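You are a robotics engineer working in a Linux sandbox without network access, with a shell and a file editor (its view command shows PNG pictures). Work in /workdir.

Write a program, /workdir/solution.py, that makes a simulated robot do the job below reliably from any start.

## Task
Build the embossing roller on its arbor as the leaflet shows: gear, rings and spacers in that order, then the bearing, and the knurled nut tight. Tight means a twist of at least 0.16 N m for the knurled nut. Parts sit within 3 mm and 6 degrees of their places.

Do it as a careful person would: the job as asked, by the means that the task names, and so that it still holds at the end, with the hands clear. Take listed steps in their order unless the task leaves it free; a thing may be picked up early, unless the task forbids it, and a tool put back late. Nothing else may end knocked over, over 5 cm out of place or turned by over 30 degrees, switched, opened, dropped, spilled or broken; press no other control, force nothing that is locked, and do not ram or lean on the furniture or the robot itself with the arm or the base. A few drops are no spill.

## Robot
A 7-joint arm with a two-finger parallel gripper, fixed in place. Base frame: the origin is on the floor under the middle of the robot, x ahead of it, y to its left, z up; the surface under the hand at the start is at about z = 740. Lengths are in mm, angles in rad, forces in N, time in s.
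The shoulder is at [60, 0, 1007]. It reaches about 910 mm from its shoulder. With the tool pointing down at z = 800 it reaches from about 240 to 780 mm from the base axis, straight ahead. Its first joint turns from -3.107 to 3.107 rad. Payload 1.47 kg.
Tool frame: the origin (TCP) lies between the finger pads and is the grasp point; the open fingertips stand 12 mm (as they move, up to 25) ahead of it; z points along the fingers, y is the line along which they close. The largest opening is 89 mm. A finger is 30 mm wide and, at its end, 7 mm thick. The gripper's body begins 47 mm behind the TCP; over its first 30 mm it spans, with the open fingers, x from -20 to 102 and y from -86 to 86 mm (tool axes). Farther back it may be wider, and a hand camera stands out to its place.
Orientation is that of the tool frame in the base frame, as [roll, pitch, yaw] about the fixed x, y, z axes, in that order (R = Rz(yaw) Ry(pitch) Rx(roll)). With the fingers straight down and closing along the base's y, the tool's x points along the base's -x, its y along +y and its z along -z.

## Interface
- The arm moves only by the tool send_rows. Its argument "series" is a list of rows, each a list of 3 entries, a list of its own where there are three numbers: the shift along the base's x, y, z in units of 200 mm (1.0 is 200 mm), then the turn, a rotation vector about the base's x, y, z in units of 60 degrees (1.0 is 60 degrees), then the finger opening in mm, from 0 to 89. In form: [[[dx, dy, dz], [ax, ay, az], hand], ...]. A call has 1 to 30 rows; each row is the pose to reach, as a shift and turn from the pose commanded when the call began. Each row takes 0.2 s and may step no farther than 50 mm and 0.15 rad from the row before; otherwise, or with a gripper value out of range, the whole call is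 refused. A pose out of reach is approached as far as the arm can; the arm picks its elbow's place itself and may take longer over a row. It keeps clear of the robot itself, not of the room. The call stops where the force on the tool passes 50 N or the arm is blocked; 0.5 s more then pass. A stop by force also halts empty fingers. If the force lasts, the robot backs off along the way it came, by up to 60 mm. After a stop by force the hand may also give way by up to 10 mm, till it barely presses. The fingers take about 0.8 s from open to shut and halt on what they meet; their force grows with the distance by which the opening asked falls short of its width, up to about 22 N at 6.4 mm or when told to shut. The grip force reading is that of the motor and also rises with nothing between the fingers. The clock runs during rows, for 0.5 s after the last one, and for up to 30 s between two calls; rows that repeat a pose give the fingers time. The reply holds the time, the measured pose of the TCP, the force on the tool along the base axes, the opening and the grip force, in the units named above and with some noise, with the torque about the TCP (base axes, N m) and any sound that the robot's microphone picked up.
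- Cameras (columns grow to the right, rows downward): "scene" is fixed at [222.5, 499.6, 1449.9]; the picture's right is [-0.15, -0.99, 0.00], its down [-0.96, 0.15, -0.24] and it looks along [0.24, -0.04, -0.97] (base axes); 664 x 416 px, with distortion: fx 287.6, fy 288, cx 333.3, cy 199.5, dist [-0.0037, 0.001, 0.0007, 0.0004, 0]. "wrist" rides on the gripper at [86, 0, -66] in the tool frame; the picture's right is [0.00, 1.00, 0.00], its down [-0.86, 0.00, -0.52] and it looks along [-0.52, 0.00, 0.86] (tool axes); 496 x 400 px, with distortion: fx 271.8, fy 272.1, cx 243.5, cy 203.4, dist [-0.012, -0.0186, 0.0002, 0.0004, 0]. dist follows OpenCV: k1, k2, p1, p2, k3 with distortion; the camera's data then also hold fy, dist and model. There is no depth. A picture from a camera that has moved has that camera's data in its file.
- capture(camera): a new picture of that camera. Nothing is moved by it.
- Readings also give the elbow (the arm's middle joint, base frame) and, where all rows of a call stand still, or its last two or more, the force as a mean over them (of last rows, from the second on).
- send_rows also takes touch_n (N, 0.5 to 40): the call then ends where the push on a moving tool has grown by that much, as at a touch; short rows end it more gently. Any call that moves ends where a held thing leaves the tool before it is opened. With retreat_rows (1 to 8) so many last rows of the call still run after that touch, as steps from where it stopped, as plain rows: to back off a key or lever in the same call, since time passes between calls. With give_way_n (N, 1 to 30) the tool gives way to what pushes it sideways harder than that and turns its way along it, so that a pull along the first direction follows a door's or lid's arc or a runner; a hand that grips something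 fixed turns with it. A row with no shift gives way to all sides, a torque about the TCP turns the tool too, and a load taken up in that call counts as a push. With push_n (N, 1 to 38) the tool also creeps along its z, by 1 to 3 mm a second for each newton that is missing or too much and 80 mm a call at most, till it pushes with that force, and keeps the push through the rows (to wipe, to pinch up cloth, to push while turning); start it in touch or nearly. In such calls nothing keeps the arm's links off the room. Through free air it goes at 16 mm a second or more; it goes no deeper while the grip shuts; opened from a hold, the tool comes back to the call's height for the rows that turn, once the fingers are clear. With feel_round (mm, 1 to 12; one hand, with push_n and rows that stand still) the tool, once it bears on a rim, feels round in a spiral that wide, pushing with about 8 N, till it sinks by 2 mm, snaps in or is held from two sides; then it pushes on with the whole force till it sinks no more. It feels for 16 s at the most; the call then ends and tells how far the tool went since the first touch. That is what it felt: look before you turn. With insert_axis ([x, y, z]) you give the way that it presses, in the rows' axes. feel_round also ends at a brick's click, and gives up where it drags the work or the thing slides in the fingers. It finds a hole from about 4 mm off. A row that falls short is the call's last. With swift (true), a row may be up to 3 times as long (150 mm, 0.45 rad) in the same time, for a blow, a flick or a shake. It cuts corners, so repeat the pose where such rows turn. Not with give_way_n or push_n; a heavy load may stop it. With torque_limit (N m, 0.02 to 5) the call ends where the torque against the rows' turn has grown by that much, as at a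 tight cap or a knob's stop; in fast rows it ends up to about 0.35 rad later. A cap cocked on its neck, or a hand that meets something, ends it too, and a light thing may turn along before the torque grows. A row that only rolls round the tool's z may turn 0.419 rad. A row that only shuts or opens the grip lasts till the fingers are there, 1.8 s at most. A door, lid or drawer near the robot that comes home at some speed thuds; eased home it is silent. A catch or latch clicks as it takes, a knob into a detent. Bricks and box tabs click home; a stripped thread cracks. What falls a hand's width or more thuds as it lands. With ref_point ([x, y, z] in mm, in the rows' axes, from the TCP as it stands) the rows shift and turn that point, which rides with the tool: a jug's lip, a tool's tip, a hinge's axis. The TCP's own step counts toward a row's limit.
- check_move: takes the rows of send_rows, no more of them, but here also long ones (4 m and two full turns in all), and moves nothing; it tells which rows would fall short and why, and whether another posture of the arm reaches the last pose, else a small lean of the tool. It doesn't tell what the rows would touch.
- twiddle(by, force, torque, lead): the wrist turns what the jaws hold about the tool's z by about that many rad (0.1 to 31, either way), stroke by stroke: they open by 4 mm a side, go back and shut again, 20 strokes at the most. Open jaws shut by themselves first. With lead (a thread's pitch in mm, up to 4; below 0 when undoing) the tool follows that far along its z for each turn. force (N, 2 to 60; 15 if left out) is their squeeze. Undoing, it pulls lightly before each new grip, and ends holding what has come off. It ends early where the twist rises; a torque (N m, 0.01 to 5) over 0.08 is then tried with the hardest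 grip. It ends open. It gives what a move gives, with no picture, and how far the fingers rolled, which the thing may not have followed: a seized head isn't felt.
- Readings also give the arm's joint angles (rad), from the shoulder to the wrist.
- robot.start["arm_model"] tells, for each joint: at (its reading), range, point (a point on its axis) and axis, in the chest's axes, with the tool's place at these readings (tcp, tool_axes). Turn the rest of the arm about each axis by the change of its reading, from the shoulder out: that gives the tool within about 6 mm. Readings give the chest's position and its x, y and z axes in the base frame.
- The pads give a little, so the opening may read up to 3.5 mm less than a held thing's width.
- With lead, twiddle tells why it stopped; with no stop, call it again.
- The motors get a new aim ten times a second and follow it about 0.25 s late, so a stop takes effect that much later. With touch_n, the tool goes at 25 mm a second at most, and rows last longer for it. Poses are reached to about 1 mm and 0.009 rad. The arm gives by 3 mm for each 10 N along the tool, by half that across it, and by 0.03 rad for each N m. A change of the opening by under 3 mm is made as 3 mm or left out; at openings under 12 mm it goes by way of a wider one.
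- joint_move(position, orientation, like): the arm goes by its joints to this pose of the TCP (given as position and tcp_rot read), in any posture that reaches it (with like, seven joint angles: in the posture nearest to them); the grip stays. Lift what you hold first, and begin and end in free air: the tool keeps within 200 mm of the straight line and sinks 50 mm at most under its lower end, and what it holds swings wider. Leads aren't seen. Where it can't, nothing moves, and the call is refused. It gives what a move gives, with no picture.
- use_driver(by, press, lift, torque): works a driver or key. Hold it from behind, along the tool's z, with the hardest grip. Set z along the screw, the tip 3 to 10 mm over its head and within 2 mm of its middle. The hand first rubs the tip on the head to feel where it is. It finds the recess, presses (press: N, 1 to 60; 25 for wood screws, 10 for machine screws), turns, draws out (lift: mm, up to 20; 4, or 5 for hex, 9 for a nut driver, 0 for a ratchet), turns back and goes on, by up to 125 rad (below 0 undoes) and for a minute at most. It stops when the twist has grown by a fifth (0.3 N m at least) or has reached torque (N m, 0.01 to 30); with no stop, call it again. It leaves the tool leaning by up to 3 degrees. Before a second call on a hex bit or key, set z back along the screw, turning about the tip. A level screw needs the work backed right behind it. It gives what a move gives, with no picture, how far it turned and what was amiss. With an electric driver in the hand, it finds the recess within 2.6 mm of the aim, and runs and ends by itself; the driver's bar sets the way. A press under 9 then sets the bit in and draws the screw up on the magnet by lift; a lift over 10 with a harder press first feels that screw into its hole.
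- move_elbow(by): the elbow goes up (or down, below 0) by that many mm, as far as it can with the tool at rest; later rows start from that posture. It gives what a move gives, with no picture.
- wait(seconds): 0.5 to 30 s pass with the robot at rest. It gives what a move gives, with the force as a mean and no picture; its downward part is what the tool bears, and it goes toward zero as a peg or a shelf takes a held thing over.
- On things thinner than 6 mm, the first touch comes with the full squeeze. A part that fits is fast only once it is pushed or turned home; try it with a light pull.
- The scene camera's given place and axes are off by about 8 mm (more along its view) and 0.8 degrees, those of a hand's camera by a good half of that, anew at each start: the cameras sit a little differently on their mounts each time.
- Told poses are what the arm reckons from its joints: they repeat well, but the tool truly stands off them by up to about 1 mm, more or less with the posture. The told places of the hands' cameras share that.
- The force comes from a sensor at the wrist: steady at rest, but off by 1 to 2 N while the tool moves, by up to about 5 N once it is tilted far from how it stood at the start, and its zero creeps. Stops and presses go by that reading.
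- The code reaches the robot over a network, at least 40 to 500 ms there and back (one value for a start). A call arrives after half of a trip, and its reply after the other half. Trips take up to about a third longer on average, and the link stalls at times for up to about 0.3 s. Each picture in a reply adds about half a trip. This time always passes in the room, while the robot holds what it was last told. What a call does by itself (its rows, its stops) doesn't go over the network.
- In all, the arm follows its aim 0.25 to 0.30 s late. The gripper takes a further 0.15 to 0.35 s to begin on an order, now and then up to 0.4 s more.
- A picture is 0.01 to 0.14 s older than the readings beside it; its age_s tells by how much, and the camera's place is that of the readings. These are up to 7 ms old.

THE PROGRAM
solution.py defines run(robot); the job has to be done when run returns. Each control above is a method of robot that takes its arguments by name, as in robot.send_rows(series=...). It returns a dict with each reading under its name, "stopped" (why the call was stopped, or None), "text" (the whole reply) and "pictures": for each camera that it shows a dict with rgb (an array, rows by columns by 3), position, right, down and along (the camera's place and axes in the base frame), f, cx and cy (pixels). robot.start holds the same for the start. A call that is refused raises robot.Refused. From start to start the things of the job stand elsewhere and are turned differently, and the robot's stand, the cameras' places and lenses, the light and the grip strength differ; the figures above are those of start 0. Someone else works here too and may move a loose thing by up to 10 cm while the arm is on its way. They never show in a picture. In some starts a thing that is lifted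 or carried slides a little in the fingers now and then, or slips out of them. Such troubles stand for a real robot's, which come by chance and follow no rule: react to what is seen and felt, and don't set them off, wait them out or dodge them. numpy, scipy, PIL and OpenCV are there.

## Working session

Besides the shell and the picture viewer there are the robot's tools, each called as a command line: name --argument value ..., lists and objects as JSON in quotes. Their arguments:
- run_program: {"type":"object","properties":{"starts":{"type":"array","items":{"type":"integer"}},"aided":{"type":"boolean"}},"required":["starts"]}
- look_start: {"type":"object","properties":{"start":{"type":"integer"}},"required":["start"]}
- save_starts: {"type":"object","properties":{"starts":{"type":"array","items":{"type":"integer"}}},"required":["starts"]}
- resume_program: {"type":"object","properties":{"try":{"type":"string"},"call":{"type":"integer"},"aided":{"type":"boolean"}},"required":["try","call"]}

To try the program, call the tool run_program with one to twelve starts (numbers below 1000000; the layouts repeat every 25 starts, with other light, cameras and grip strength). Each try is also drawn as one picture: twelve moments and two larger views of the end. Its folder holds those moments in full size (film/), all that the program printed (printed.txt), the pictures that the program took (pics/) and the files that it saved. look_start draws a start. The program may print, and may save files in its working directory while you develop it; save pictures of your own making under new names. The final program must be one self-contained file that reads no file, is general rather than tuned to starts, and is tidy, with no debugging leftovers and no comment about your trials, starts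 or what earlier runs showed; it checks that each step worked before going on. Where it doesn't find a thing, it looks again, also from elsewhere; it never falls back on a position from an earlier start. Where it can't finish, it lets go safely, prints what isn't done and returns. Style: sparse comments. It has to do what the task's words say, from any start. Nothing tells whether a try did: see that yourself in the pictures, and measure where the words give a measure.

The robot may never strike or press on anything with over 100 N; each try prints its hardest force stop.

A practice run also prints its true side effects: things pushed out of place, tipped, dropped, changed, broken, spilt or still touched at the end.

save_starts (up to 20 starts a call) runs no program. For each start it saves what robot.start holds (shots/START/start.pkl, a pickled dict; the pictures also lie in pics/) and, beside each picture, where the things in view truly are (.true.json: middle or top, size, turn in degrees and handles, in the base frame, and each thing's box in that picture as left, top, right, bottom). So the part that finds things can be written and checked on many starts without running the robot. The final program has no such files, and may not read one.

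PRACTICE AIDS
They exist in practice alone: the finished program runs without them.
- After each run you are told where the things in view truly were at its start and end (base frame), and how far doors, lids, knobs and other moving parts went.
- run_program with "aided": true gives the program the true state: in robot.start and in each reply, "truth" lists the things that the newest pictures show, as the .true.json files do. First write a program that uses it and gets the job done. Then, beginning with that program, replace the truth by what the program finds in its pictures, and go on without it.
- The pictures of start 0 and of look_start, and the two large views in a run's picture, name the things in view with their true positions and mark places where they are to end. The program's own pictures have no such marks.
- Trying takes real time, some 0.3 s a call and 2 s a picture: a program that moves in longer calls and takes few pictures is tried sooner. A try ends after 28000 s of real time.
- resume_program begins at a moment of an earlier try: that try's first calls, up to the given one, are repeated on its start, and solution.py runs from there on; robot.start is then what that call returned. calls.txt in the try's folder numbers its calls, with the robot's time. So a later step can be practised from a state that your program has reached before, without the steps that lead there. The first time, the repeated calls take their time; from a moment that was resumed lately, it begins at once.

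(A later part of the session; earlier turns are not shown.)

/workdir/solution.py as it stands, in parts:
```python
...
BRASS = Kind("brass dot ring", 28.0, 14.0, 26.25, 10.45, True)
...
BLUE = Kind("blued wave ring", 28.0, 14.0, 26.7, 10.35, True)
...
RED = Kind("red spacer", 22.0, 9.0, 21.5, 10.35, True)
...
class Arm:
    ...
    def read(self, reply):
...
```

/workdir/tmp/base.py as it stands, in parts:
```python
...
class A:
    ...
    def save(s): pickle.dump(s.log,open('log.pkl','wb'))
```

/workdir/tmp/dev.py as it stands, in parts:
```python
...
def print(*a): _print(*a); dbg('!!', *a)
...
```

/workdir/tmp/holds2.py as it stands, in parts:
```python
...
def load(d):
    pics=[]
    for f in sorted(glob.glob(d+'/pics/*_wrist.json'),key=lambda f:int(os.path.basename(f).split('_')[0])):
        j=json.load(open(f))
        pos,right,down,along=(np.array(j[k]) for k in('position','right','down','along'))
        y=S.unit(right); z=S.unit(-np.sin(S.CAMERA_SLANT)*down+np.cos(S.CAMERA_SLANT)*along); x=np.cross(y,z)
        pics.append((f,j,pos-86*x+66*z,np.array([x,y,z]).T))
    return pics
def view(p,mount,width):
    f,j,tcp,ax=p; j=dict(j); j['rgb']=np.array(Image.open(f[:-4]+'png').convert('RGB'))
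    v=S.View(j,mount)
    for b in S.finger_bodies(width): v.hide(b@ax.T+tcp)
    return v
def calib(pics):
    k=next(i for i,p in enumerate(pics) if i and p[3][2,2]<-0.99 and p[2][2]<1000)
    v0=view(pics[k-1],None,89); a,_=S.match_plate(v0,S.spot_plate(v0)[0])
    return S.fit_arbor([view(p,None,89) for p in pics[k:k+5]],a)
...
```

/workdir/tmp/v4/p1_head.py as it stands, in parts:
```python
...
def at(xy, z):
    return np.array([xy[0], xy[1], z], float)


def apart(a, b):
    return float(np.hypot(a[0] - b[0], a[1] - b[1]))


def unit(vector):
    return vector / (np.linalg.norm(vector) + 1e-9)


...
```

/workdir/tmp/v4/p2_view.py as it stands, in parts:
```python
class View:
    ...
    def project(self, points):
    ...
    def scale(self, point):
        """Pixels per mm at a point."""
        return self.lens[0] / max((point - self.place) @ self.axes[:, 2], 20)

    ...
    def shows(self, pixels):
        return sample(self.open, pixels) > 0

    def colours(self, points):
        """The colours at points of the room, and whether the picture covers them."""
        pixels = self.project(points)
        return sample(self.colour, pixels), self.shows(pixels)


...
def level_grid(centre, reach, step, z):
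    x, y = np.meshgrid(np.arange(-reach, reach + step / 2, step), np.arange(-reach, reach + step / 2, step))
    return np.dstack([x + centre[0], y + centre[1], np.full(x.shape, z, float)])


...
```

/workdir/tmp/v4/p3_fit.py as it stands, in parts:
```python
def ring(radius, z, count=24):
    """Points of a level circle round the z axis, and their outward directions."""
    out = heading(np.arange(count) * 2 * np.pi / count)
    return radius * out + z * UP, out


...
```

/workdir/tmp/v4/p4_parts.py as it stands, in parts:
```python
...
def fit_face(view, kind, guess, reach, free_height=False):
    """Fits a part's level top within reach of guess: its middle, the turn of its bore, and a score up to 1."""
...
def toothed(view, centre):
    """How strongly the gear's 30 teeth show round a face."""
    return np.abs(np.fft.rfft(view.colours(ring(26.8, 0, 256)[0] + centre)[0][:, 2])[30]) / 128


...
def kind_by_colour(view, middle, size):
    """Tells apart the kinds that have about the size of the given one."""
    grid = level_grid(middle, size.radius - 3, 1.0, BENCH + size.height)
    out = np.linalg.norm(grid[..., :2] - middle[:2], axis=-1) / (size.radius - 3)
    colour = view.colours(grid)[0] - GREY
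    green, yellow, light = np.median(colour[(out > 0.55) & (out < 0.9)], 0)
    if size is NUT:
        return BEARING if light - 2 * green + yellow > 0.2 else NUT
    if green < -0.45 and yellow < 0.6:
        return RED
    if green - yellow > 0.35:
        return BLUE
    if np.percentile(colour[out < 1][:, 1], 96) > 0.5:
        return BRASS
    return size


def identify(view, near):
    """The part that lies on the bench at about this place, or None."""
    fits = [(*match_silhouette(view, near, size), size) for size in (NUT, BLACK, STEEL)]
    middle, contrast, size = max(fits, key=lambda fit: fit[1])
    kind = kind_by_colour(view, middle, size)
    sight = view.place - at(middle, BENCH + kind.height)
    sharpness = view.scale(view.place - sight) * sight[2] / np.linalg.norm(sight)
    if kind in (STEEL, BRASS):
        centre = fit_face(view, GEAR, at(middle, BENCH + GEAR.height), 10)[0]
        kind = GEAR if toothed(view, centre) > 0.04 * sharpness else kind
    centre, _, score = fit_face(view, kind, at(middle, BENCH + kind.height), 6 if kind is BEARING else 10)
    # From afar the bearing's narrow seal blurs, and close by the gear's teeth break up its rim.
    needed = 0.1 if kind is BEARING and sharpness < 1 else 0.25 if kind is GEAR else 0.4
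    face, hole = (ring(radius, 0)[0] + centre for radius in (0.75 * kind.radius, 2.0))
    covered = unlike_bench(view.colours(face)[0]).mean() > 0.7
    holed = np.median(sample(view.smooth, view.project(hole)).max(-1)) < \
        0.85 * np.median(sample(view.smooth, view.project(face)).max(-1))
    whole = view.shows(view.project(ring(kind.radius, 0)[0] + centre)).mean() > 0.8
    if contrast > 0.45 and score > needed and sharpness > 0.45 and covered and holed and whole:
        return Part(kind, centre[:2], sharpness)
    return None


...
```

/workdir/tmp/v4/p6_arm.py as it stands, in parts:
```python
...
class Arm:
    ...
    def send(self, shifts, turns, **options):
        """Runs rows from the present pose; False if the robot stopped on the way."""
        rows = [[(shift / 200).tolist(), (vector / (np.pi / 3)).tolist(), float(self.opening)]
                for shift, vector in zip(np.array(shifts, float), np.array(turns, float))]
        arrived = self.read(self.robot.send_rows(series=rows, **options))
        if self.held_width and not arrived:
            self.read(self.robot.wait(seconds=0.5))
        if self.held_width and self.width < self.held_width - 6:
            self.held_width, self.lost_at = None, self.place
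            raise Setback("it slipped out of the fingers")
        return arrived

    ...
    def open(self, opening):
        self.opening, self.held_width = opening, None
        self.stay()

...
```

run_program --starts '[502,504,505,508,510,512,514,517,518,519,520,523]'

```text
start 502: the program ran to its end; ended at 563 s after 287 calls; force stops 0; side effects: none; picture: runs/020_start502/film.png
truly, at the start (base frame, mm): drive gear middle [571.0, 240.0, 746.0], turned 83.0 degrees; brass dot ring middle [378.0, 480.0, 747.0], turned -95.0 degrees; black spacer middle [425.0, 171.0, 744.0], turned -165.0 degrees; steel quilting ring middle [325.0, 214.0, 747.0], turned -131.0 degrees; red spacer middle [582.0, 452.0, 744.0], turned -7.0 degrees; red spacer middle [582.0, 137.0, 744.0], turned 12.0 degrees; steel quilting ring middle [463.0, 484.0, 747.0], turned 85.0 degrees; black spacer middle [355.0, 310.0, 744.0], turned -64.0 degrees; brass dot ring middle [483.0, -37.0, 747.0], turned -170.0 degrees; ball bearing middle [291.0, 395.0, 745.0], turned 179.0 degrees; knurled nut middle [673.0, 230.0, 747.0], turned -69.0 degrees
truly, at the end (base frame, mm): drive gear middle [460.0, 350.0, 786.0], turned 90.0 degrees; brass dot ring middle [460.0, 350.0, 799.0], turned -90.0 degrees; steel quilting ring middle [460.0, 350.0, 868.0], turned -150.0 degrees; blued wave ring middle [460.0, 350.0, 845.0], turned 29.0 degrees; steel quilting ring middle [459.0, 350.0, 822.0], turned 89.0 degrees; brass dot ring middle [460.0, 350.0, 891.0], turned -150.0 degrees; ball bearing middle [460.0, 351.0, 903.0], turned 161.0 degrees; knurled nut middle [460.0, 350.0, 916.0], turned -45.0 degrees; leaflet middle [771.0, 533.0, 873.0],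 turned -81.0 degrees
The roller is built and its nut is tight.

start 504: the program ran to its end; ended at 701 s after 337 calls; force stops 0; side effects: none; picture: runs/020_start504/film.png
truly, at the start (base frame, mm): drive gear middle [483.0, -115.0, 746.0], turned -94.0 degrees; brass dot ring middle [556.0, 266.0, 747.0], turned -17.0 degrees; black spacer middle [323.0, 310.0, 744.0], turned -76.0 degrees; steel quilting ring middle [537.0, 134.0, 747.0], turned -108.0 degrees; red spacer middle [395.0, 381.0, 744.0], turned 70.0 degrees; blued wave ring middle [531.0, 686.0, 747.0], turned 21.0 degrees; red spacer middle [265.0, 196.0, 744.0], turned -121.0 degrees; steel quilting ring middle [523.0, 385.0, 747.0], turned -134.0 degrees; black spacer middle [415.0, 525.0, 744.0], turned 54.0 degrees; brass dot ring middle [394.0, 16.0, 747.0], turned -163.0 degrees; ball bearing middle [347.0, 545.0, 745.0], turned 108.0 degrees; knurled nut middle [278.0, 33.0, 747.0], turned 81.0 degrees
truly, at the end (base frame, mm): drive gear middle [460.0, 250.0, 786.0], turned -30.0 degrees; brass dot ring middle [460.0, 250.0, 799.0], turned -30.0 degrees; steel quilting ring middle [460.0, 251.0, 822.0], turned -90.0 degrees; blued wave ring middle [460.0, 250.0, 845.0], turned 30.0 degrees; steel quilting ring middle [460.0, 250.0, 868.0], turned -150.0 degrees; brass dot ring middle [460.0, 250.0, 891.0], turned -149.0 degrees; ball bearing middle [460.0, 250.0, 903.0], turned 77.0 degrees; knurled nut middle [460.0, 250.0, 916.0], turned 104.0 degrees; leaflet middle [796.0, 440.0, 873.0], turned -94.0 degrees
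red spacer: it slipped out of the fingers
blued wave ring: it slipped out of the fingers
The roller is built and its nut is tight.

start 505: the program ran to its end; ended at 619 s after 285 calls; force stops 0; side effects: none; picture: runs/020_start505/film.png
truly, at the start (base frame, mm): drive gear middle [632.0, 13.0, 746.0], turned 103.0 degrees; brass dot ring middle [348.0, 462.0, 747.0], turned 43.0 degrees; black spacer middle [378.0, 376.0, 744.0], turned -141.0 degrees; steel quilting ring middle [348.0, -36.0, 747.0], turned 126.0 degrees; red spacer middle [356.0, 257.0, 744.0], turned -171.0 degrees; blued wave ring middle [515.0, 491.0, 747.0], turned -164.0 degrees; red spacer middle [482.0, 96.0, 744.0], turned 10.0 degrees; steel quilting ring middle [509.0, 397.0, 747.0], turned 54.0 degrees; black spacer middle [479.0, 619.0, 744.0], turned 91.0 degrees; brass dot ring middle [231.0, 199.0, 747.0], turned 20.0 degrees; ball bearing middle [608.0, 222.0, 745.0], turned -135.0 degrees; knurled nut middle [439.0, 194.0, 747.0], turned -3.0 degrees
truly, at the end (base frame, mm): drive gear middle [460.0, 300.0, 786.0], turned 150.0 degrees; brass dot ring middle [460.0, 300.0, 799.0], turned 30.0 degrees; black spacer middle [460.0, 301.0, 810.0], turned -89.0 degrees; steel quilting ring middle [460.0, 300.0, 868.0], turned 151.0 degrees; red spacer middle [460.0, 300.0, 833.0], turned -90.0 degrees; blued wave ring middle [460.0, 300.0, 845.0], turned -150.0 degrees; red spacer middle [460.0, 300.0, 856.0], turned 30.0 degrees; steel quilting ring middle [460.0, 300.0, 822.0], turned 33.0 degrees; black spacer middle [460.0, 300.0, 879.0], turned 90.0 degrees; brass dot ring middle [460.0, 300.0, 891.0], turned 29.0 degrees; ball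 bearing middle [460.0, 300.0, 903.0], turned -115.0 degrees; knurled nut middle [460.0, 300.0, 916.0], turned 110.0 degrees; leaflet middle [777.0, 519.0, 873.0], turned -88.0 degrees
The roller is built and its nut is tight.

start 508: the program ran to its end; ended at 762 s after 320 calls; force stops 0; side effects: none; picture: runs/020_start508/film.png
truly, at the start (base frame, mm): drive gear middle [462.0, 436.0, 746.0], turned 32.0 degrees; brass dot ring middle [556.0, 549.0, 747.0], turned 82.0 degrees; black spacer middle [518.0, 128.0, 744.0], turned -88.0 degrees; steel quilting ring middle [506.0, 224.0, 747.0], turned 44.0 degrees; red spacer middle [491.0, 708.0, 744.0], turned 101.0 degrees; blued wave ring middle [421.0, 584.0, 747.0], turned 47.0 degrees; red spacer middle [385.0, 46.0, 744.0], turned 9.0 degrees; steel quilting ring middle [659.0, 499.0, 747.0], turned 60.0 degrees; black spacer middle [674.0, 335.0, 744.0], turned 76.0 degrees; brass dot ring middle [661.0, 198.0, 747.0], turned 70.0 degrees; ball bearing middle [387.0, 357.0, 745.0], turned -43.0 degrees; knurled nut middle [605.0, -68.0, 747.0], turned -24.0 degrees
truly, at the end (base frame, mm): drive gear middle [560.0, 350.0, 786.0], turned 30.0 degrees; brass dot ring middle [560.0, 350.0, 891.0], turned 90.0 degrees; black spacer middle [560.0, 350.0, 879.0], turned -88.0 degrees; steel quilting ring middle [560.0, 350.0, 822.0], turned 29.0 degrees; red spacer middle [560.0, 350.0, 856.0], turned 90.0 degrees; blued wave ring middle [560.0, 350.0, 845.0], turned 30.0 degrees; steel quilting ring middle [560.0, 350.0, 868.0], turned 29.0 degrees; black spacer middle [560.0, 350.0, 810.0], turned 90.0 degrees; brass dot ring middle [560.0, 350.0, 799.0], turned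 90.0 degrees; ball bearing middle [560.0, 350.0, 903.0], turned -56.0 degrees; knurled nut middle [560.0, 350.0, 916.0], turned 19.0 degrees; leaflet middle [862.0, 560.0, 873.0], turned -79.0 degrees
The roller is built and its nut is tight.

start 510: the program ran to its end; ended at 675 s after 294 calls; force stops 0; side effects: none; picture: runs/020_start510/film.png
truly, at the start (base frame, mm): drive gear middle [584.0, 0.0, 746.0], turned -57.0 degrees; brass dot ring middle [536.0, 633.0, 747.0], turned -69.0 degrees; black spacer middle [341.0, 261.0, 744.0], turned 125.0 degrees; steel quilting ring middle [440.0, -5.0, 747.0], turned 46.0 degrees; red spacer middle [421.0, 536.0, 744.0], turned -179.0 degrees; blued wave ring middle [524.0, 490.0, 747.0], turned -52.0 degrees; red spacer middle [676.0, 148.0, 744.0], turned 23.0 degrees; steel quilting ring middle [614.0, 321.0, 747.0], turned 67.0 degrees; black spacer middle [398.0, 438.0, 744.0], turned -14.0 degrees; brass dot ring middle [351.0, 162.0, 747.0], turned -82.0 degrees; ball bearing middle [490.0, 147.0, 745.0], turned 25.0 degrees; knurled nut middle [585.0, 166.0, 747.0], turned 80.0 degrees
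truly, at the end (base frame, mm): drive gear middle [510.0, 300.0, 786.0], turned -30.0 degrees; brass dot ring middle [510.0, 300.0, 891.0], turned -91.0 degrees; black spacer middle [510.0, 300.0, 810.0], turned 91.0 degrees; steel quilting ring middle [510.0, 300.0, 868.0], turned 91.0 degrees; red spacer middle [510.0, 300.0, 856.0], turned 150.0 degrees; blued wave ring middle [510.0, 300.0, 845.0], turned -90.0 degrees; red spacer middle [510.0, 300.0, 833.0], turned 30.0 degrees; steel quilting ring middle [510.0, 300.0, 822.0], turned 90.0 degrees; black spacer middle [510.0, 300.0, 879.0], turned -30.0 degrees; brass dot ring middle [510.0, 300.0, 799.0], turned -90.0 degrees; ball bearing middle [510.0, 300.0, 903.0], turned 40.0 degrees; knurled nut middle [510.0, 300.0, 916.0], turned 95.0 degrees; leaflet middle [804.0, 467.0, 873.0], turned -90.0 degrees
The roller is built and its nut is tight.

start 512: the program ran to its end; ended at 799 s after 443 calls; force stops 0; side effects: none; picture: runs/020_start512/film.png
truly, at the start (base frame, mm): drive gear middle [443.0, 201.0, 746.0], turned 162.0 degrees; brass dot ring middle [344.0, 722.0, 747.0], turned 152.0 degrees; black spacer middle [548.0, 92.0, 744.0], turned -97.0 degrees; steel quilting ring middle [512.0, 305.0, 747.0], turned -145.0 degrees; red spacer middle [275.0, 616.0, 744.0], turned 123.0 degrees; blued wave ring middle [442.0, 603.0, 747.0], turned 108.0 degrees; red spacer middle [289.0, 387.0, 744.0], turned -77.0 degrees; steel quilting ring middle [355.0, 299.0, 747.0], turned -136.0 degrees; black spacer middle [547.0, 472.0, 744.0], turned -6.0 degrees; brass dot ring middle [316.0, 528.0, 747.0], turned -144.0 degrees; ball bearing middle [570.0, 673.0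, 745.0], turned -54.0 degrees; knurled nut middle [691.0, 291.0, 747.0], turned -134.0 degrees
truly, at the end (base frame, mm): drive gear middle [460.0, 400.0, 786.0], turned 150.0 degrees; brass dot ring middle [460.0, 400.0, 891.0], turned 150.0 degrees; steel quilting ring middle [460.0, 400.0, 822.0], turned -150.0 degrees; blued wave ring middle [460.0, 400.0, 845.0], turned 91.0 degrees; red spacer middle [460.0, 400.0, 833.0], turned -90.0 degrees; steel quilting ring middle [460.0, 400.0, 868.0], turned -91.0 degrees; brass dot ring middle [460.0, 400.0, 799.0], turned -150.0 degrees; ball bearing middle [460.0, 400.0, 903.0], turned -63.0 degrees; knurled nut middle [460.0, 400.0, 916.0], turned -108.0 degrees; leaflet middle [752.0, 651.0, 873.0], turned -99.0 degrees
brass dot ring: it has slid in the fingers
steel quilting ring: it slipped out of the fingers
black spacer: it slipped out of the fingers
brass dot ring: it slipped out of the fingers
brass dot ring: it slipped out of the fingers
brass dot ring: it slipped out of the fingers
The roller is built and its nut is tight.

start 514: the program ran to its end; ended at 573 s after 275 calls; force stops 0; side effects: none; picture: runs/020_start514/film.png
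truly, at the start (base frame, mm): drive gear middle [559.0, 55.0, 746.0], turned -3.0 degrees; brass dot ring middle [236.0, 376.0, 747.0], turned -131.0 degrees; black spacer middle [375.0, 315.0, 744.0], turned 127.0 degrees; steel quilting ring middle [509.0, 179.0, 747.0], turned -72.0 degrees; red spacer middle [284.0, 295.0, 744.0], turned -124.0 degrees; blued wave ring middle [335.0, 413.0, 747.0], turned 42.0 degrees; red spacer middle [592.0, 331.0, 744.0], turned -173.0 degrees; steel quilting ring middle [245.0, 701.0, 747.0], turned 142.0 degrees; black spacer middle [373.0, 497.0, 744.0], turned 87.0 degrees; brass dot ring middle [443.0, 443.0, 747.0], turned -62.0 degrees; ball bearing middle [559.0, 246.0, 745.0], turned -12.0 degrees; knurled nut middle [338.0, 236.0, 747.0], turned -68.0 degrees
truly, at the end (base frame, mm): drive gear middle [467.0, 325.0, 786.0], turned 15.0 degrees; brass dot ring middle [467.0, 325.0, 891.0], turned -164.0 degrees; steel quilting ring middle [467.0, 325.0, 822.0], turned -46.0 degrees; blued wave ring middle [467.0, 325.0, 845.0], turned 16.0 degrees; steel quilting ring middle [467.0, 325.0, 868.0], turned 75.0 degrees; black spacer middle [467.0, 325.0, 879.0], turned 76.0 degrees; brass dot ring middle [467.0, 325.0, 799.0], turned -105.0 degrees; ball bearing middle [467.0, 325.0, 903.0], turned 1.0 degrees; knurled nut middle [467.0, 325.0, 916.0], turned -87.0 degrees; leaflet middle [502.0, 712.0, 873.0], turned -40.0 degrees
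The roller is built and its nut is tight.

start 517: the program ran to its end; ended at 631 s after 294 calls; force stops 0; side effects: none; picture: runs/020_start517/film.png
truly, at the start (base frame, mm): drive gear middle [575.0, 320.0, 746.0], turned 42.0 degrees; brass dot ring middle [543.0, 701.0, 747.0], turned -80.0 degrees; black spacer middle [455.0, 577.0, 744.0], turned -50.0 degrees; steel quilting ring middle [469.0, 50.0, 747.0], turned 131.0 degrees; red spacer middle [296.0, 430.0, 744.0], turned -172.0 degrees; blued wave ring middle [349.0, 644.0, 747.0], turned 139.0 degrees; red spacer middle [487.0, 320.0, 744.0], turned -45.0 degrees; steel quilting ring middle [553.0, 445.0, 747.0], turned -108.0 degrees; black spacer middle [353.0, 770.0, 744.0], turned 72.0 degrees; brass dot ring middle [434.0, 187.0, 747.0], turned -59.0 degrees; ball bearing middle [322.0, 324.0, 745.0], turned 170.0 degrees; knurled nut middle [368.0, 419.0, 747.0], turned 96.0 degrees
truly, at the end (base frame, mm): drive gear middle [460.0, 450.0, 786.0], turned 30.0 degrees; brass dot ring middle [460.0, 450.0, 891.0], turned -89.0 degrees; steel quilting ring middle [460.0, 450.0, 868.0], turned 151.0 degrees; blued wave ring middle [460.0, 450.0, 845.0], turned 150.0 degrees; steel quilting ring middle [460.0, 450.0, 822.0], turned -30.0 degrees; brass dot ring middle [460.0, 450.0, 799.0], turned -30.0 degrees; ball bearing middle [460.0, 451.0, 903.0], turned 167.0 degrees; knurled nut middle [460.0, 450.0, 916.0], turned 89.0 degrees; leaflet middle [781.0, 612.0, 873.0], turned -98.0 degrees
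The roller is built and its nut is tight.

start 518: the program ran to its end; ended at 589 s after 295 calls; force stops 0; side effects: none; picture: runs/020_start518/film.png
truly, at the start (base frame, mm): drive gear middle [404.0, 147.0, 746.0], turned -162.0 degrees; brass dot ring middle [430.0, 275.0, 747.0], turned -59.0 degrees; black spacer middle [544.0, -18.0, 744.0], turned 29.0 degrees; steel quilting ring middle [642.0, -82.0, 747.0], turned -98.0 degrees; red spacer middle [525.0, 75.0, 744.0], turned -71.0 degrees; blued wave ring middle [328.0, 346.0, 747.0], turned -104.0 degrees; red spacer middle [318.0, -32.0, 744.0], turned 53.0 degrees; steel quilting ring middle [595.0, 431.0, 747.0], turned -86.0 degrees; black spacer middle [601.0, 240.0, 744.0], turned -172.0 degrees; brass dot ring middle [581.0, 154.0, 747.0], turned 83.0 degrees; ball bearing middle [346.0, 547.0, 745.0], turned 55.0 degrees; knurled nut middle [472.0, 378.0, 747.0], turned -51.0 degrees
truly, at the end (base frame, mm): drive gear middle [510.0, 250.0, 786.0], turned -150.0 degrees; brass dot ring middle [510.0, 250.0, 799.0], turned -31.0 degrees; steel quilting ring middle [510.0, 250.0, 868.0], turned -30.0 degrees; blued wave ring middle [510.0, 250.0, 845.0], turned -150.0 degrees; steel quilting ring middle [510.0, 250.0, 822.0], turned -89.0 degrees; brass dot ring middle [510.0, 251.0, 891.0], turned 150.0 degrees; ball bearing middle [510.0, 250.0, 903.0], turned 26.0 degrees; knurled nut middle [510.0, 250.0, 916.0], turned -60.0 degrees; leaflet middle [803.0, 461.0, 873.0], turned -103.0 degrees
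red spacer: it has slid in the fingers
steel quilting ring: the fingers did not close on it
The roller is built and its nut is tight.

start 519: the program ran to its end; ended at 649 s after 347 calls; force stops 0; side effects: none; picture: runs/020_start519/film.png
truly, at the start (base frame, mm): drive gear middle [636.0, 171.0, 746.0], turned 41.0 degrees; brass dot ring middle [639.0, 620.0, 747.0], turned -145.0 degrees; black spacer middle [634.0, 280.0, 744.0], turned 56.0 degrees; steel quilting ring middle [539.0, -31.0, 747.0], turned -22.0 degrees; red spacer middle [343.0, 509.0, 744.0], turned 87.0 degrees; blued wave ring middle [461.0, 495.0, 747.0], turned -9.0 degrees; red spacer middle [610.0, 406.0, 744.0], turned -149.0 degrees; steel quilting ring middle [415.0, 230.0, 747.0], turned 122.0 degrees; black spacer middle [387.0, 349.0, 744.0], turned 56.0 degrees; brass dot ring middle [352.0, 74.0, 747.0], turned 60.0 degrees; ball bearing middle [445.0, 736.0, 745.0], turned 153.0 degrees; knurled nut middle [701.0, 370.0, 747.0], turned 88.0 degrees
truly, at the end (base frame, mm): drive gear middle [510.0, 350.0, 786.0], turned 90.0 degrees; brass dot ring middle [510.0, 350.0, 799.0], turned -148.0 degrees; black spacer middle [510.0, 350.0, 879.0], turned 89.0 degrees; steel quilting ring middle [510.0, 351.0, 868.0], turned 30.0 degrees; blued wave ring middle [510.0, 350.0, 845.0], turned -31.0 degrees; steel quilting ring middle [510.0, 350.0, 822.0], turned 150.0 degrees; brass dot ring middle [510.0, 350.0, 891.0], turned 90.0 degrees; ball bearing middle [509.0, 350.0, 903.0], turned 129.0 degrees; knurled nut middle [510.0, 350.0, 916.0], turned 97.0 degrees; leaflet middle [858.0, 505.0, 873.0], turned -89.0 degrees
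brass dot ring: it has slid in the fingers
steel quilting ring: it slipped out of the fingers
The roller is built and its nut is tight.

start 520: the program ran to its end; ended at 428 s after 317 calls; force stops 0; side effects: emb red b on the floor; picture: runs/020_start520/film.png
truly, at the start (base frame, mm): drive gear middle [500.0, 207.0, 746.0], turned 81.0 degrees; brass dot ring middle [68.0, 610.0, 747.0], turned 149.0 degrees; black spacer middle [251.0, 474.0, 744.0], turned 154.0 degrees; steel quilting ring middle [534.0, 449.0, 747.0], turned -160.0 degrees; red spacer middle [387.0, 346.0, 744.0], turned -120.0 degrees; blued wave ring middle [173.0, 725.0, 747.0], turned 169.0 degrees; red spacer middle [646.0, 349.0, 744.0], turned 7.0 degrees; steel quilting ring middle [387.0, 608.0, 747.0], turned 49.0 degrees; black spacer middle [5.0, 675.0, 744.0], turned 117.0 degrees; brass dot ring middle [526.0, 311.0, 747.0], turned -155.0 degrees; ball bearing middle [138.0, 522.0, 745.0], turned -112.0 degrees; knurled nut middle [280.0, 369.0, 747.0], turned 69.0 degrees
truly, at the end (base frame, mm): drive gear middle [325.0, 537.0, 786.0], turned 135.0 degrees; brass dot ring middle [325.0, 537.0, 799.0], turned 135.0 degrees; steel quilting ring middle [534.0, 449.0, 747.0], turned -160.0 degrees; blued wave ring middle [325.0, 537.0, 845.0], turned 133.0 degrees; steel quilting ring middle [325.0, 537.0, 822.0], turned 75.0 degrees; black spacer middle [5.0, 675.0, 744.0], turned 117.0 degrees; brass dot ring middle [526.0, 311.0, 747.0], turned -155.0 degrees; ball bearing middle [138.0, 522.0, 745.0], turned -112.0 degrees; knurled nut middle [280.0, 369.0, 747.0], turned 69.0 degrees
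steel quilting ring: it slipped out of the fingers
red spacer: it has slid in the fingers
red spacer: it slipped out of the fingers
red spacer: it was not found lying free within reach
red spacer: it was not found lying free within reach
red spacer: it was not found lying free within reach
red spacer: it was not found lying free within reach
Stopped, as a part did not get onto its seat. Not fitted: red spacer, steel quilting ring, black spacer, brass dot ring, ball bearing, knurled nut.

start 523: the program ran to its end; ended at 538 s after 391 calls; force stops 0; side effects: none; picture: runs/020_start523/film.png
truly, at the start (base frame, mm): drive gear middle [437.0, 442.0, 746.0], turned -13.0 degrees; brass dot ring middle [578.0, 456.0, 747.0], turned 163.0 degrees; black spacer middle [482.0, 227.0, 744.0], turned -170.0 degrees; steel quilting ring middle [624.0, 197.0, 747.0], turned -101.0 degrees; red spacer middle [589.0, 543.0, 744.0], turned -13.0 degrees; blued wave ring middle [686.0, 598.0, 747.0], turned -10.0 degrees; red spacer middle [690.0, 291.0, 744.0], turned 22.0 degrees; steel quilting ring middle [524.0, 681.0, 747.0], turned 23.0 degrees; black spacer middle [676.0, 506.0, 744.0], turned 39.0 degrees; brass dot ring middle [582.0, 61.0, 747.0], turned 168.0 degrees; ball bearing middle [463.0, 295.0, 745.0], turned -59.0 degrees; knurled nut middle [423.0, 78.0, 747.0], turned -128.0 degrees
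truly, at the end (base frame, mm): drive gear middle [560.0, 300.0, 786.0], turned -30.0 degrees; brass dot ring middle [560.0, 300.0, 799.0], turned 152.0 degrees; black spacer middle [560.0, 300.0, 810.0], turned -30.0 degrees; steel quilting ring middle [560.0, 300.0, 822.0], turned -150.0 degrees; red spacer middle [560.0, 301.0, 856.0], turned -29.0 degrees; blued wave ring middle [560.0, 300.0, 845.0], turned -29.0 degrees; steel quilting ring middle [524.0, 681.0, 747.0], turned 23.0 degrees; black spacer middle [560.0, 301.0, 879.0], turned 30.0 degrees; brass dot ring middle [560.0, 300.0, 868.0], turned -151.0 degrees; ball bearing middle [463.0, 295.0, 745.0], turned -59.0 degrees; knurled nut middle [423.0, 78.0, 747.0], turned -128.0 degrees
brass dot ring: it slipped out of the fingers
steel quilting ring: it slipped out of the fingers
brass dot ring: it was not found lying free within reach
brass dot ring: it was not found lying free within reach
brass dot ring: it was not found lying free within reach
brass dot ring: it was not found lying free within reach
Stopped, as a part did not get onto its seat. Not fitted: brass dot ring, ball bearing, knurled nut.
```

```bash
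cd /workdir && cat > tmp/replay3.py <<'E'
import sys
sys.path.insert(0,'/workdir/tmp')
from holds2 import *
np.set_printoptions(precision=2,suppress=True,linewidth=200)
pics=load('/workdir/runs/'+sys.argv[1]); arbor,mount,q=calib(pics)
T=np.array(sys.argv[2].split(','),float); tiles=[]
for i,p in enumerate(pics):
    if i<2: continue
    v=view(p,mount,89); px=v.project(S.at(T,754)[None])
    if v.shows(px)[0]:
        idn=S.identify(v,T)
        if not idn: continue
        grid=S.level_grid(idn.place,25,1.0,754); out=np.linalg.norm(grid[...,:2]-idn.place,axis=-1)/25
        c=v.colours(grid)[0]-S.GREY
        print(i,os.path.basename(p[0])[:3],p[2].round(),idn.kind.name,round(idn.sharpness,2),np.median(c[(out>.55)&(out<.9)],0),round(float(np.percentile(c[out<1][:,1],96)),2))
        im=np.array(Image.open(p[0][:-4]+'png').convert('RGB')); s=int(idn.sharpness*110)
        tiles.append(cv2.resize(cv2.getRectSubPix(im,(s,s),tuple(map(float,px[0]))),(180,180),interpolation=cv2.INTER_CUBIC))
Image.fromarray(np.hstack(tiles[-8:])).save('/workdir/tmp/holds.png')
E
python tmp/replay3.py 020_start523 582,61
```

```text
4 011 [565. 300. 986.] brass dot ring 0.54 [-0.15  0.3   0.47] 0.93
6 016 [565. 300. 945.] brass dot ring 0.55 [-0.23  0.61  0.27] 1.25
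7 022 [ 520.   -0. 1060.] brass dot ring 0.64 [-0.29  1.04 -0.13] 1.09
12 041 [563. 299. 965.] brass dot ring 0.54 [-0.14  0.28  0.5 ] 0.93
13 055 [562. 301. 967.] brass dot ring 0.53 [-0.14  0.27  0.49] 1.03
19 090 [561. 300. 966.] brass dot ring 0.67 [-0.15  0.31  0.47] 1.06
20 103 [562. 301. 966.] brass dot ring 0.67 [-0.15  0.3   0.47] 0.89
21 106 [482. 225. 965.] brass dot ring 0.94 [-0.36  1.33 -0.15] 1.69
23 117 [562. 300. 968.] brass dot ring 0.61 [-0.15  0.3   0.47] 1.0
24 129 [561. 300. 965.] brass dot ring 0.6 [-0.15  0.29  0.47] 0.95
25 132 [627. 196. 966.] steel quilting ring 0.84 [-0.15  0.33  0.49] 0.42
27 147 [ 588.  184. 1059.] brass dot ring 0.62 [-0.22  0.63  0.26] 0.67
28 150 [625. 198. 966.] brass dot ring 0.57 [-0.15  0.33  0.5 ] 0.67
30 160 [563. 300. 966.] brass dot ring 0.57 [-0.15  0.28  0.48] 0.96
31 169 [562. 300. 965.] brass dot ring 0.57 [-0.14  0.28  0.47] 1.03
32 171 [646. 269. 966.] brass dot ring 0.46 [-0.13  0.24  0.56] 0.78
34 181 [561. 300. 967.] brass dot ring 0.61 [-0.15  0.29  0.48] 0.95
35 190 [562. 300. 966.] brass dot ring 0.61 [-0.14  0.29  0.48] 1.01
40 221 [562. 300. 967.] brass dot ring 0.57 [-0.15  0.29  0.48] 1.2
41 233 [562. 300. 965.] brass dot ring 0.58 [-0.15  0.29  0.48] 0.88
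46 260 [561. 300. 966.] brass dot ring 0.56 [-0.15  0.28  0.48] 0.93
47 269 [562. 299. 966.] brass dot ring 0.56 [-0.15  0.28  0.48] 0.82
48 271 [583.  60. 965.] brass dot ring 0.88 [-0.19  0.54  0.3 ] 0.59
49 273 [584.  60. 802.] steel quilting ring 1.43 [-0.12  0.23  0.62] 0.46
```

View /workdir/tmp/holds.png

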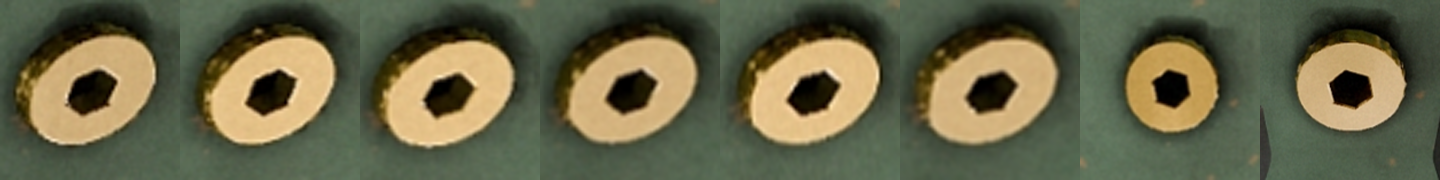

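```bash
cd /workdir && cat > tmp/kinds.py <<'E'
import sys
sys.path.insert(0,'/workdir/tmp')
from holds2 import *
from multiprocessing import Pool
cv2.setNumThreads(1)
KIND={k.name:k for k in S.LEAFLET_ORDER}
TRUE={}
for s in range(25):
    j=json.load(open(f'/workdir/shots/{s}/pics/000_scene.true.json')); j=j if isinstance(j,list) else j.get('things',j)
    TRUE[s]=[(KIND[t['name']],np.array(t['centre'][:2])) for t in j if t['name'] in KIND]
def feats(v,kind,c):
    mid=S.at(c,S.BENCH+kind.height)
    grid=S.level_grid(mid,kind.radius-3,1.0,mid[2]); out=np.linalg.norm(grid[...,:2]-c,axis=-1)/(kind.radius-3)
    col=v.colours(grid)[0]-S.GREY
    face=np.median(col[(out>.55)&(out<.9)],0); p96=np.percentile(col[out<1][:,1],96)
    pts,o=S.ring(kind.radius-1,0,72); facing=o@S.unit((v.place-mid)*[1,1,0])>0.5
    wall=np.vstack([pts[facing]+S.at(c,S.BENCH+kind.height*f) for f in(.35,.5,.65)])
    wc,ok=v.colours(wall); wc=wc-S.GREY
    slant=S.apart(v.place,mid)/(v.place[2]-mid[2])
    g2=S.level_grid(mid,kind.radius+12,1.0,mid[2]); c2=v.colours(g2)[0]-S.GREY; o2=np.linalg.norm(g2[...,:2]-c,axis=-1)
    warm=c2[...,1]-c2[...,0]
    return [*face,p96,*np.median(wc,0),slant,np.percentile(warm[o2<kind.radius-3],96),np.percentile(warm[o2<kind.radius+3],96)]
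def one(d):
    pics=load(d); arbor,mount,q=calib(pics); lay=int(d.split('start')[1])%25; rows=[]
    left=list(TRUE[lay])
    for i,p in enumerate(pics):
        if i<2 or (S.apart(p[2],arbor)<8 and p[2][2]<1000 and i>7): continue
        v=view(p,mount,89 if p[2][2]>1000 else 62)
        for t in list(left):
            kind,c=t; px=v.project(S.at(c,750)[None])
            if not v.shows(px)[0] or v.scale(S.at(c,750))<0.5: continue
            idn=S.identify(v,c)
            close=S.apart(p[2],c)<25 and p[2][2]<850
            if idn and S.apart(idn.place,c)<5:
                tooth=S.toothed(v,S.fit_face(v,S.GEAR,S.at(c,752),10)[0]) if kind in(S.GEAR,S.STEEL,S.BRASS) else 0
                rows.append((d[-12:],i,kind.name,idn.kind.name,close,idn.sharpness,tooth,*feats(v,kind,idn.place)))
            if close: left=[o for o in left if o is not t]
    return rows
if __name__=='__main__':
    with Pool(2) as P: R=sum(P.map(one,sorted(sum([glob.glob('/workdir/runs/'+a) for a in sys.argv[1:]],[])),1),[])
    pickle.dump(R,open('/workdir/tmp/kinds.pkl','wb')); print(len(R))
    import collections
    for k,n in sorted(collections.Counter((r[4],r[2],r[3]) for r in R if r[2]!=r[3]).items()): print(k,n)
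    print(collections.Counter(r[4] for r in R))
E
time python tmp/kinds.py '013_*' '015_*' '017_*' '018_*' '019_*' '020_*'
```

```text
7936
(False, 'black spacer', 'knurled nut') 6
(False, 'brass dot ring', 'steel quilting ring') 11
(False, 'drive gear', 'steel quilting ring') 58
(False, 'red spacer', 'black spacer') 1
(np.True_, 'brass dot ring', 'steel quilting ring') 1
Counter({False: 7102, np.True_: 834})
real	5m33.265s
user	10m52.942s
sys	0m2.609s
```

```bash
cd /workdir && cat > tmp/kplot.py <<'E'
import pickle,numpy as np
np.set_printoptions(precision=2,suppress=True,linewidth=200)
R=pickle.load(open('/workdir/tmp/kinds.pkl','rb'))
K=np.array([r[2][:5] for r in R]); C=np.array([bool(r[4]) for r in R]); F=np.array([r[5:] for r in R],float)
sh,tooth,g,y,l,p96,wg,wy,wl,slant,w96,W96=F.T
def show(name,x,kinds,masks=(('close',C),('far',~C))):
    for mn,m in masks:
        print(f'{name:10}{mn:6}',' | '.join(f"{k} {np.percentile(x[m&(K==k)],[0,1,50,99,100])}" for k in kinds))
if __name__=='__main__':
    B=['brass','steel','drive']
    show('p96',p96,B); show('face y-g',y-g,B); show('face y',y,B); show('wall y',wy,B,(('close',C),('slant',~C&(slant>.5)))); show('wall y-g',wy-wg,B,(('close',C),('slant',~C&(slant>.5)))); show('w96',w96,B); show('W96',W96,B)
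    show('tooth/sh',tooth/sh,B)
    show('nut/bear',l-2*g+y,['ball ','knurl']); show('green',g,['red s','black','brass']); show('yellow',y,['red s','brass']); show('g-y',g-y,['blued','steel','black'])
E
python tmp/kplot.py
```

```text
p96       close  brass [0.46 0.61 1.46 1.98 2.02] | steel [0.02 0.04 0.16 0.24 0.25] | drive [0.14 0.16 0.22 0.57 0.57]
p96       far    brass [0.29 0.47 0.99 1.95 2.32] | steel [-0.03  0.02  0.12  0.21  0.25] | drive [0.09 0.11 0.18 0.5  0.61]
face y-g  close  brass [0.08 0.14 0.39 1.66 1.89] | steel [-0.1  -0.1  -0.01  0.13  0.16] | drive [0.   0.   0.09 0.18 0.18]
face y-g  far    brass [0.03 0.08 0.64 2.06 2.63] | steel [-0.1  -0.08  0.    0.18  0.28] | drive [0.   0.01 0.1  0.18 0.19]
face y    close  brass [0.12 0.12 0.26 1.31 1.51] | steel [-0.07 -0.07 -0.01  0.06  0.06] | drive [0.   0.01 0.06 0.1  0.11]
face y    far    brass [0.05 0.07 0.47 1.65 2.18] | steel [-0.07 -0.06 -0.01  0.06  0.07] | drive [0.01 0.01 0.06 0.11 0.12]
wall y    close  brass [0.51 0.56 1.12 1.36 1.37] | steel [-0.03 -0.    0.14  0.2   0.2 ] | drive [0.13 0.14 0.23 0.35 0.35]
wall y    slant  brass [0.03 0.14 0.97 1.48 1.59] | steel [-0.01  0.01  0.06  0.17  0.22] | drive [0.02 0.07 0.15 0.26 0.31]
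wall y-g  close  brass [0.68 0.72 1.22 1.49 1.5 ] | steel [-0.09 -0.08 -0.02  0.06  0.08] | drive [0.19 0.21 0.41 0.61 0.61]
wall y-g  slant  brass [-0.02  0.07  1.12  1.65  1.81] | steel [-0.11 -0.09 -0.05  0.06  0.09] | drive [0.05 0.06 0.19 0.41 0.44]
w96       close  brass [0.8  0.85 1.6  2.2  2.36] | steel [-0.05 -0.05  0.02  0.21  0.23] | drive [0.26 0.27 0.42 0.89 1.  ]
w96       far    brass [0.44 0.68 1.21 2.29 2.78] | steel [-0.07 -0.05  0.03  0.24  0.32] | drive [0.11 0.15 0.24 0.71 0.81]
W96       close  brass [0.81 0.88 1.55 2.1  2.3 ] | steel [-0.02 -0.01  0.04  0.2   0.23] | drive [0.34 0.34 0.5  0.77 0.85]
W96       far    brass [0.58 0.73 1.2  2.24 2.76] | steel [-0.04 -0.02  0.04  0.22  0.31] | drive [0.13 0.16 0.24 0.62 0.66]
tooth/sh  close  brass [0.   0.   0.   0.01 0.01] | steel [0.   0.   0.   0.01 0.02] | drive [0.24 0.27 0.41 0.58 0.58]
tooth/sh  far    brass [0.   0.   0.   0.02 0.04] | steel [0.   0.   0.   0.02 0.03] | drive [0.   0.   0.17 0.52 0.65]
nut/bear  close  ball  [0.61 0.63 1.03 1.5  1.53] | knurl [-1.1  -1.05 -0.3  -0.11 -0.1 ]
nut/bear  far    ball  [0.23 0.4  0.78 1.23 1.56] | knurl [-1.29 -1.08 -0.66  0.1   0.15]
green     close  red s [-1.11 -1.06 -0.86 -0.62 -0.56] | black [-0.02 -0.02  0.01  0.06  0.08] | brass [-0.4  -0.36 -0.13  0.01  0.03]
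green     far    red s [-1.28 -1.24 -0.91 -0.57 -0.43] | black [-0.04 -0.02  0.01  0.07  0.08] | brass [-0.47 -0.43 -0.17  0.    0.05]
yellow    close  red s [0.06 0.06 0.09 0.13 0.14] | brass [0.12 0.12 0.26 1.31 1.51]
yellow    far    red s [0.03 0.05 0.11 0.25 0.39] | brass [0.05 0.07 0.47 1.65 2.18]
g-y       close  blued [0.51 0.53 1.02 1.61 1.73] | steel [-0.16 -0.13  0.01  0.1   0.1 ] | black [0.01 0.02 0.04 0.08 0.08]
g-y       far    blued [0.39 0.46 1.18 1.85 1.95] | steel [-0.28 -0.18 -0.    0.08  0.1 ] | black [-0.01  0.    0.04  0.07  0.08]
```

```bash
cd /workdir && python - <<'E'
import sys
sys.path.insert(0,'tmp')
from kplot import *
show('red',g+0.3*y,['red s','black','brass','steel','drive'])
E
python - <<'E'
import sys
sys.path.insert(0,'/workdir/tmp')
from holds2 import *
pics=load('/workdir/runs/020_start520')
for i,p in enumerate(pics[30:48],30): print(i,os.path.basename(p[0])[:3],p[2].round(),end=' | ')
E
echo; sed -n '150,200p' runs/020_start520/calls.txt | sed 's/send_rows/sr/; s/ s / /' | tr '\n' '|'; ls runs/020_start520/film
```

```text
red       close  red s [-1.08 -1.03 -0.83 -0.6  -0.53] | black [-0.04 -0.04 -0.    0.06  0.07] | brass [-0.09 -0.08 -0.04  0.08  0.1 ] | steel [-0.11 -0.1  -0.    0.07  0.07] | drive [-0.06 -0.06 -0.01  0.05  0.05]
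red       far    red s [-1.22 -1.18 -0.87 -0.54 -0.41] | black [-0.05 -0.04  0.    0.07  0.08] | brass [-0.09 -0.07 -0.02  0.1   0.2 ] | steel [-0.19 -0.13 -0.01  0.07  0.08] | drive [-0.06 -0.06 -0.02  0.05  0.06]
30 141 [324. 537. 965.] | 31 153 [325. 539. 966.] | 32 155 [388. 346. 965.] | 33 157 [387. 346. 804.] | 34 165 [325. 539. 968.] | 35 176 [450. 305. 965.] | 36 179 [450. 305. 803.] | 37 186 [325. 540. 968.] | 38 195 [325. 538. 967.] | 39 197 [165. 686. 965.] | 40 200 [173. 726. 804.] | 41 213 [180. 642. 967.] | 42 215 [181. 641. 802.] | 43 223 [324. 539. 967.] | 44 235 [325. 539. 965.] | 45 237 [625. 337. 966.] | 46 239 [646. 350. 803.] | 47 252 [ 467.  396. 1059.] | 
150 220.4 capture|151 222.4 sr|152 223.6 sr|153 225.5 sr|154 226.7 sr|155 228.4 sr|156 230.4 sr|157 230.5 capture|158 231.8 sr|159 233.8 sr|160 236.8 sr|161 238.0 sr|162 239.2 sr|163 240.2 sr|164 241.0 sr|165 241.1 capture|166 243.8 sr|167 243.9 capture|168 246.2 sr|169 246.2 capture|170 248.0 sr|171 249.4 sr|172 251.3 sr|173 252.5 sr|174 254.1 sr|175 256.5 sr|176 257.6 wait|177 259.0 sr|178 260.0 sr|179 261.6 sr|180 263.0 sr|181 263.1 capture|182 265.3 sr|183 265.4 capture|184 267.2 sr|185 268.6 sr|186 270.5 sr|187 271.8 sr|188 274.2 sr|189 276.6 sr|190 276.6 capture|191 278.9 sr|192 280.8 sr|193 282.2 sr|194 283.2 wait|195 285.8 sr|196 287.2 sr|197 288.4 sr|198 289.6 sr|199 290.6 sr|200 291.4 sr|00_0s.png
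01_29s.png
02_52s.png
03_69s.png
04_94s.png
05_120s.png
06_150s.png
07_197s.png
08_246s.png
09_290s.png
10_361s.png
11_428s.png
```

View /workdir/runs/020_start520/film.png

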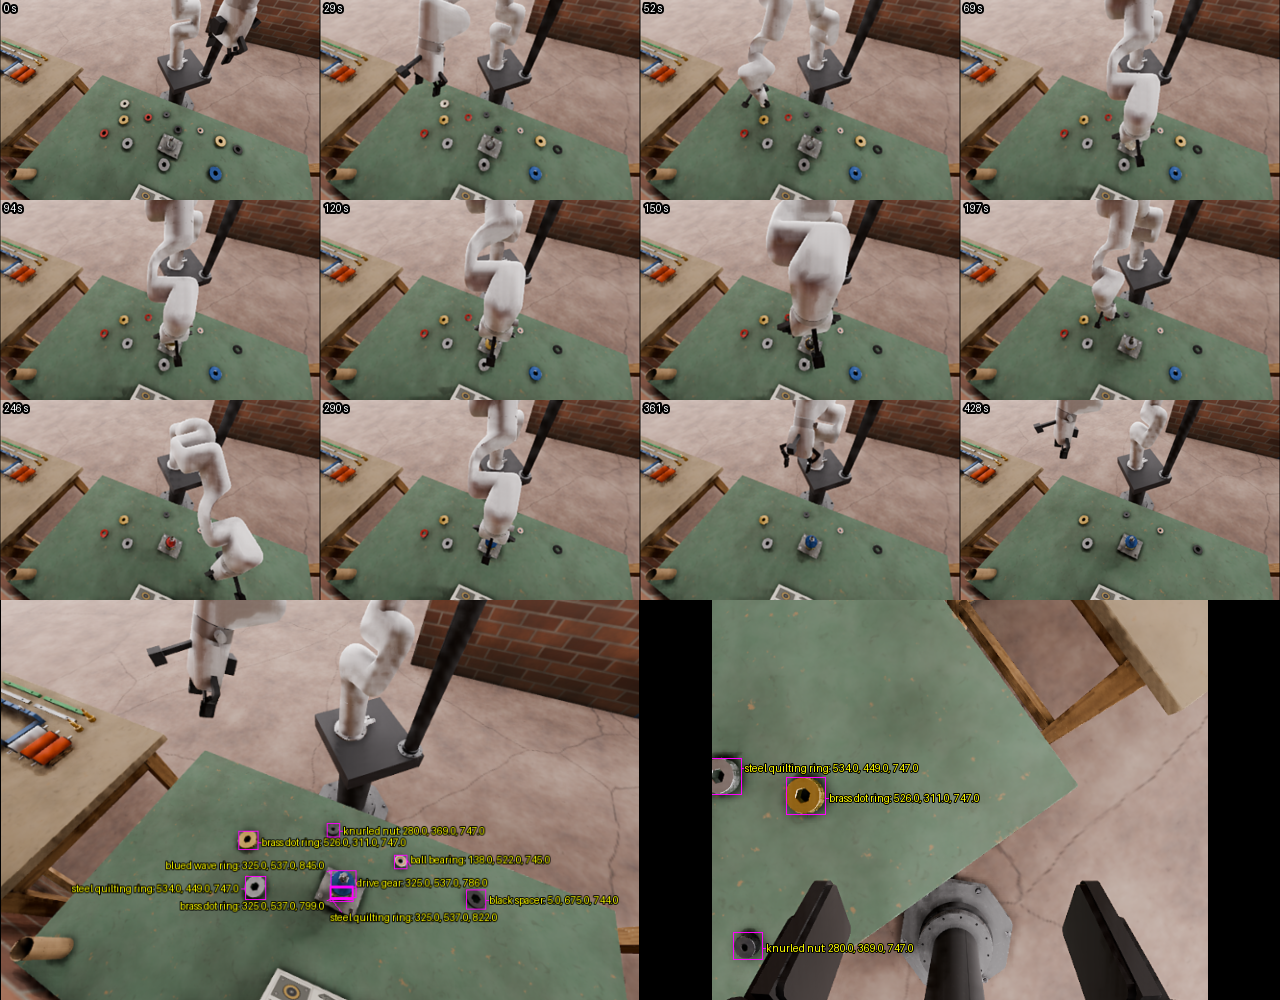

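```bash
cd /workdir && python - <<'E'
import sys
sys.path.insert(0,'tmp')
from kplot import *
show('w96',w96,['black','blued'])
p='src/p4_parts.py'; s=open(p).read()
s=s.replace("""    if green < -0.45 and yellow < 0.6:
        return RED
    if green - yellow > 0.35:
        return BLUE
    if np.percentile(colour[out < 1][:, 1], 96) > 0.5:
        return BRASS
""","""    if green + 0.3 * yellow < -0.3:
        return RED
    if green - yellow > 0.25:
        return BLUE
    # Glare can bleach a brass face, but not the wall of its bore.
    if np.percentile(colour[out < 1] @ [-1, 1, 0], 96) > 0.42:
        return BRASS
""")
s=s.replace("toothed(view, centre) > 0.04 * sharpness","toothed(view, centre) > 0.05 * sharpness")
open(p,'w').write(s)
E
cat src/p*.py > solution.py; cp tmp/kinds.pkl tmp/kinds_old.pkl; time python tmp/kinds.py '013_*' '015_*' '017_*' '018_*' '019_*' '020_*'
```

```text
w96       close  black [-0.02 -0.    0.05  0.3   0.33] | blued [-0.24 -0.21 -0.04  0.14  0.17]
w96       far    black [-0.07 -0.05  0.01  0.25  0.32] | blued [-0.97 -0.89 -0.36  0.09  0.24]
7936
(False, 'black spacer', 'knurled nut') 6
(False, 'drive gear', 'brass dot ring') 5
(False, 'drive gear', 'steel quilting ring') 56
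Counter({False: 7102, np.True_: 834})
real	4m53.605s
user	9m35.531s
sys	0m3.568s
```

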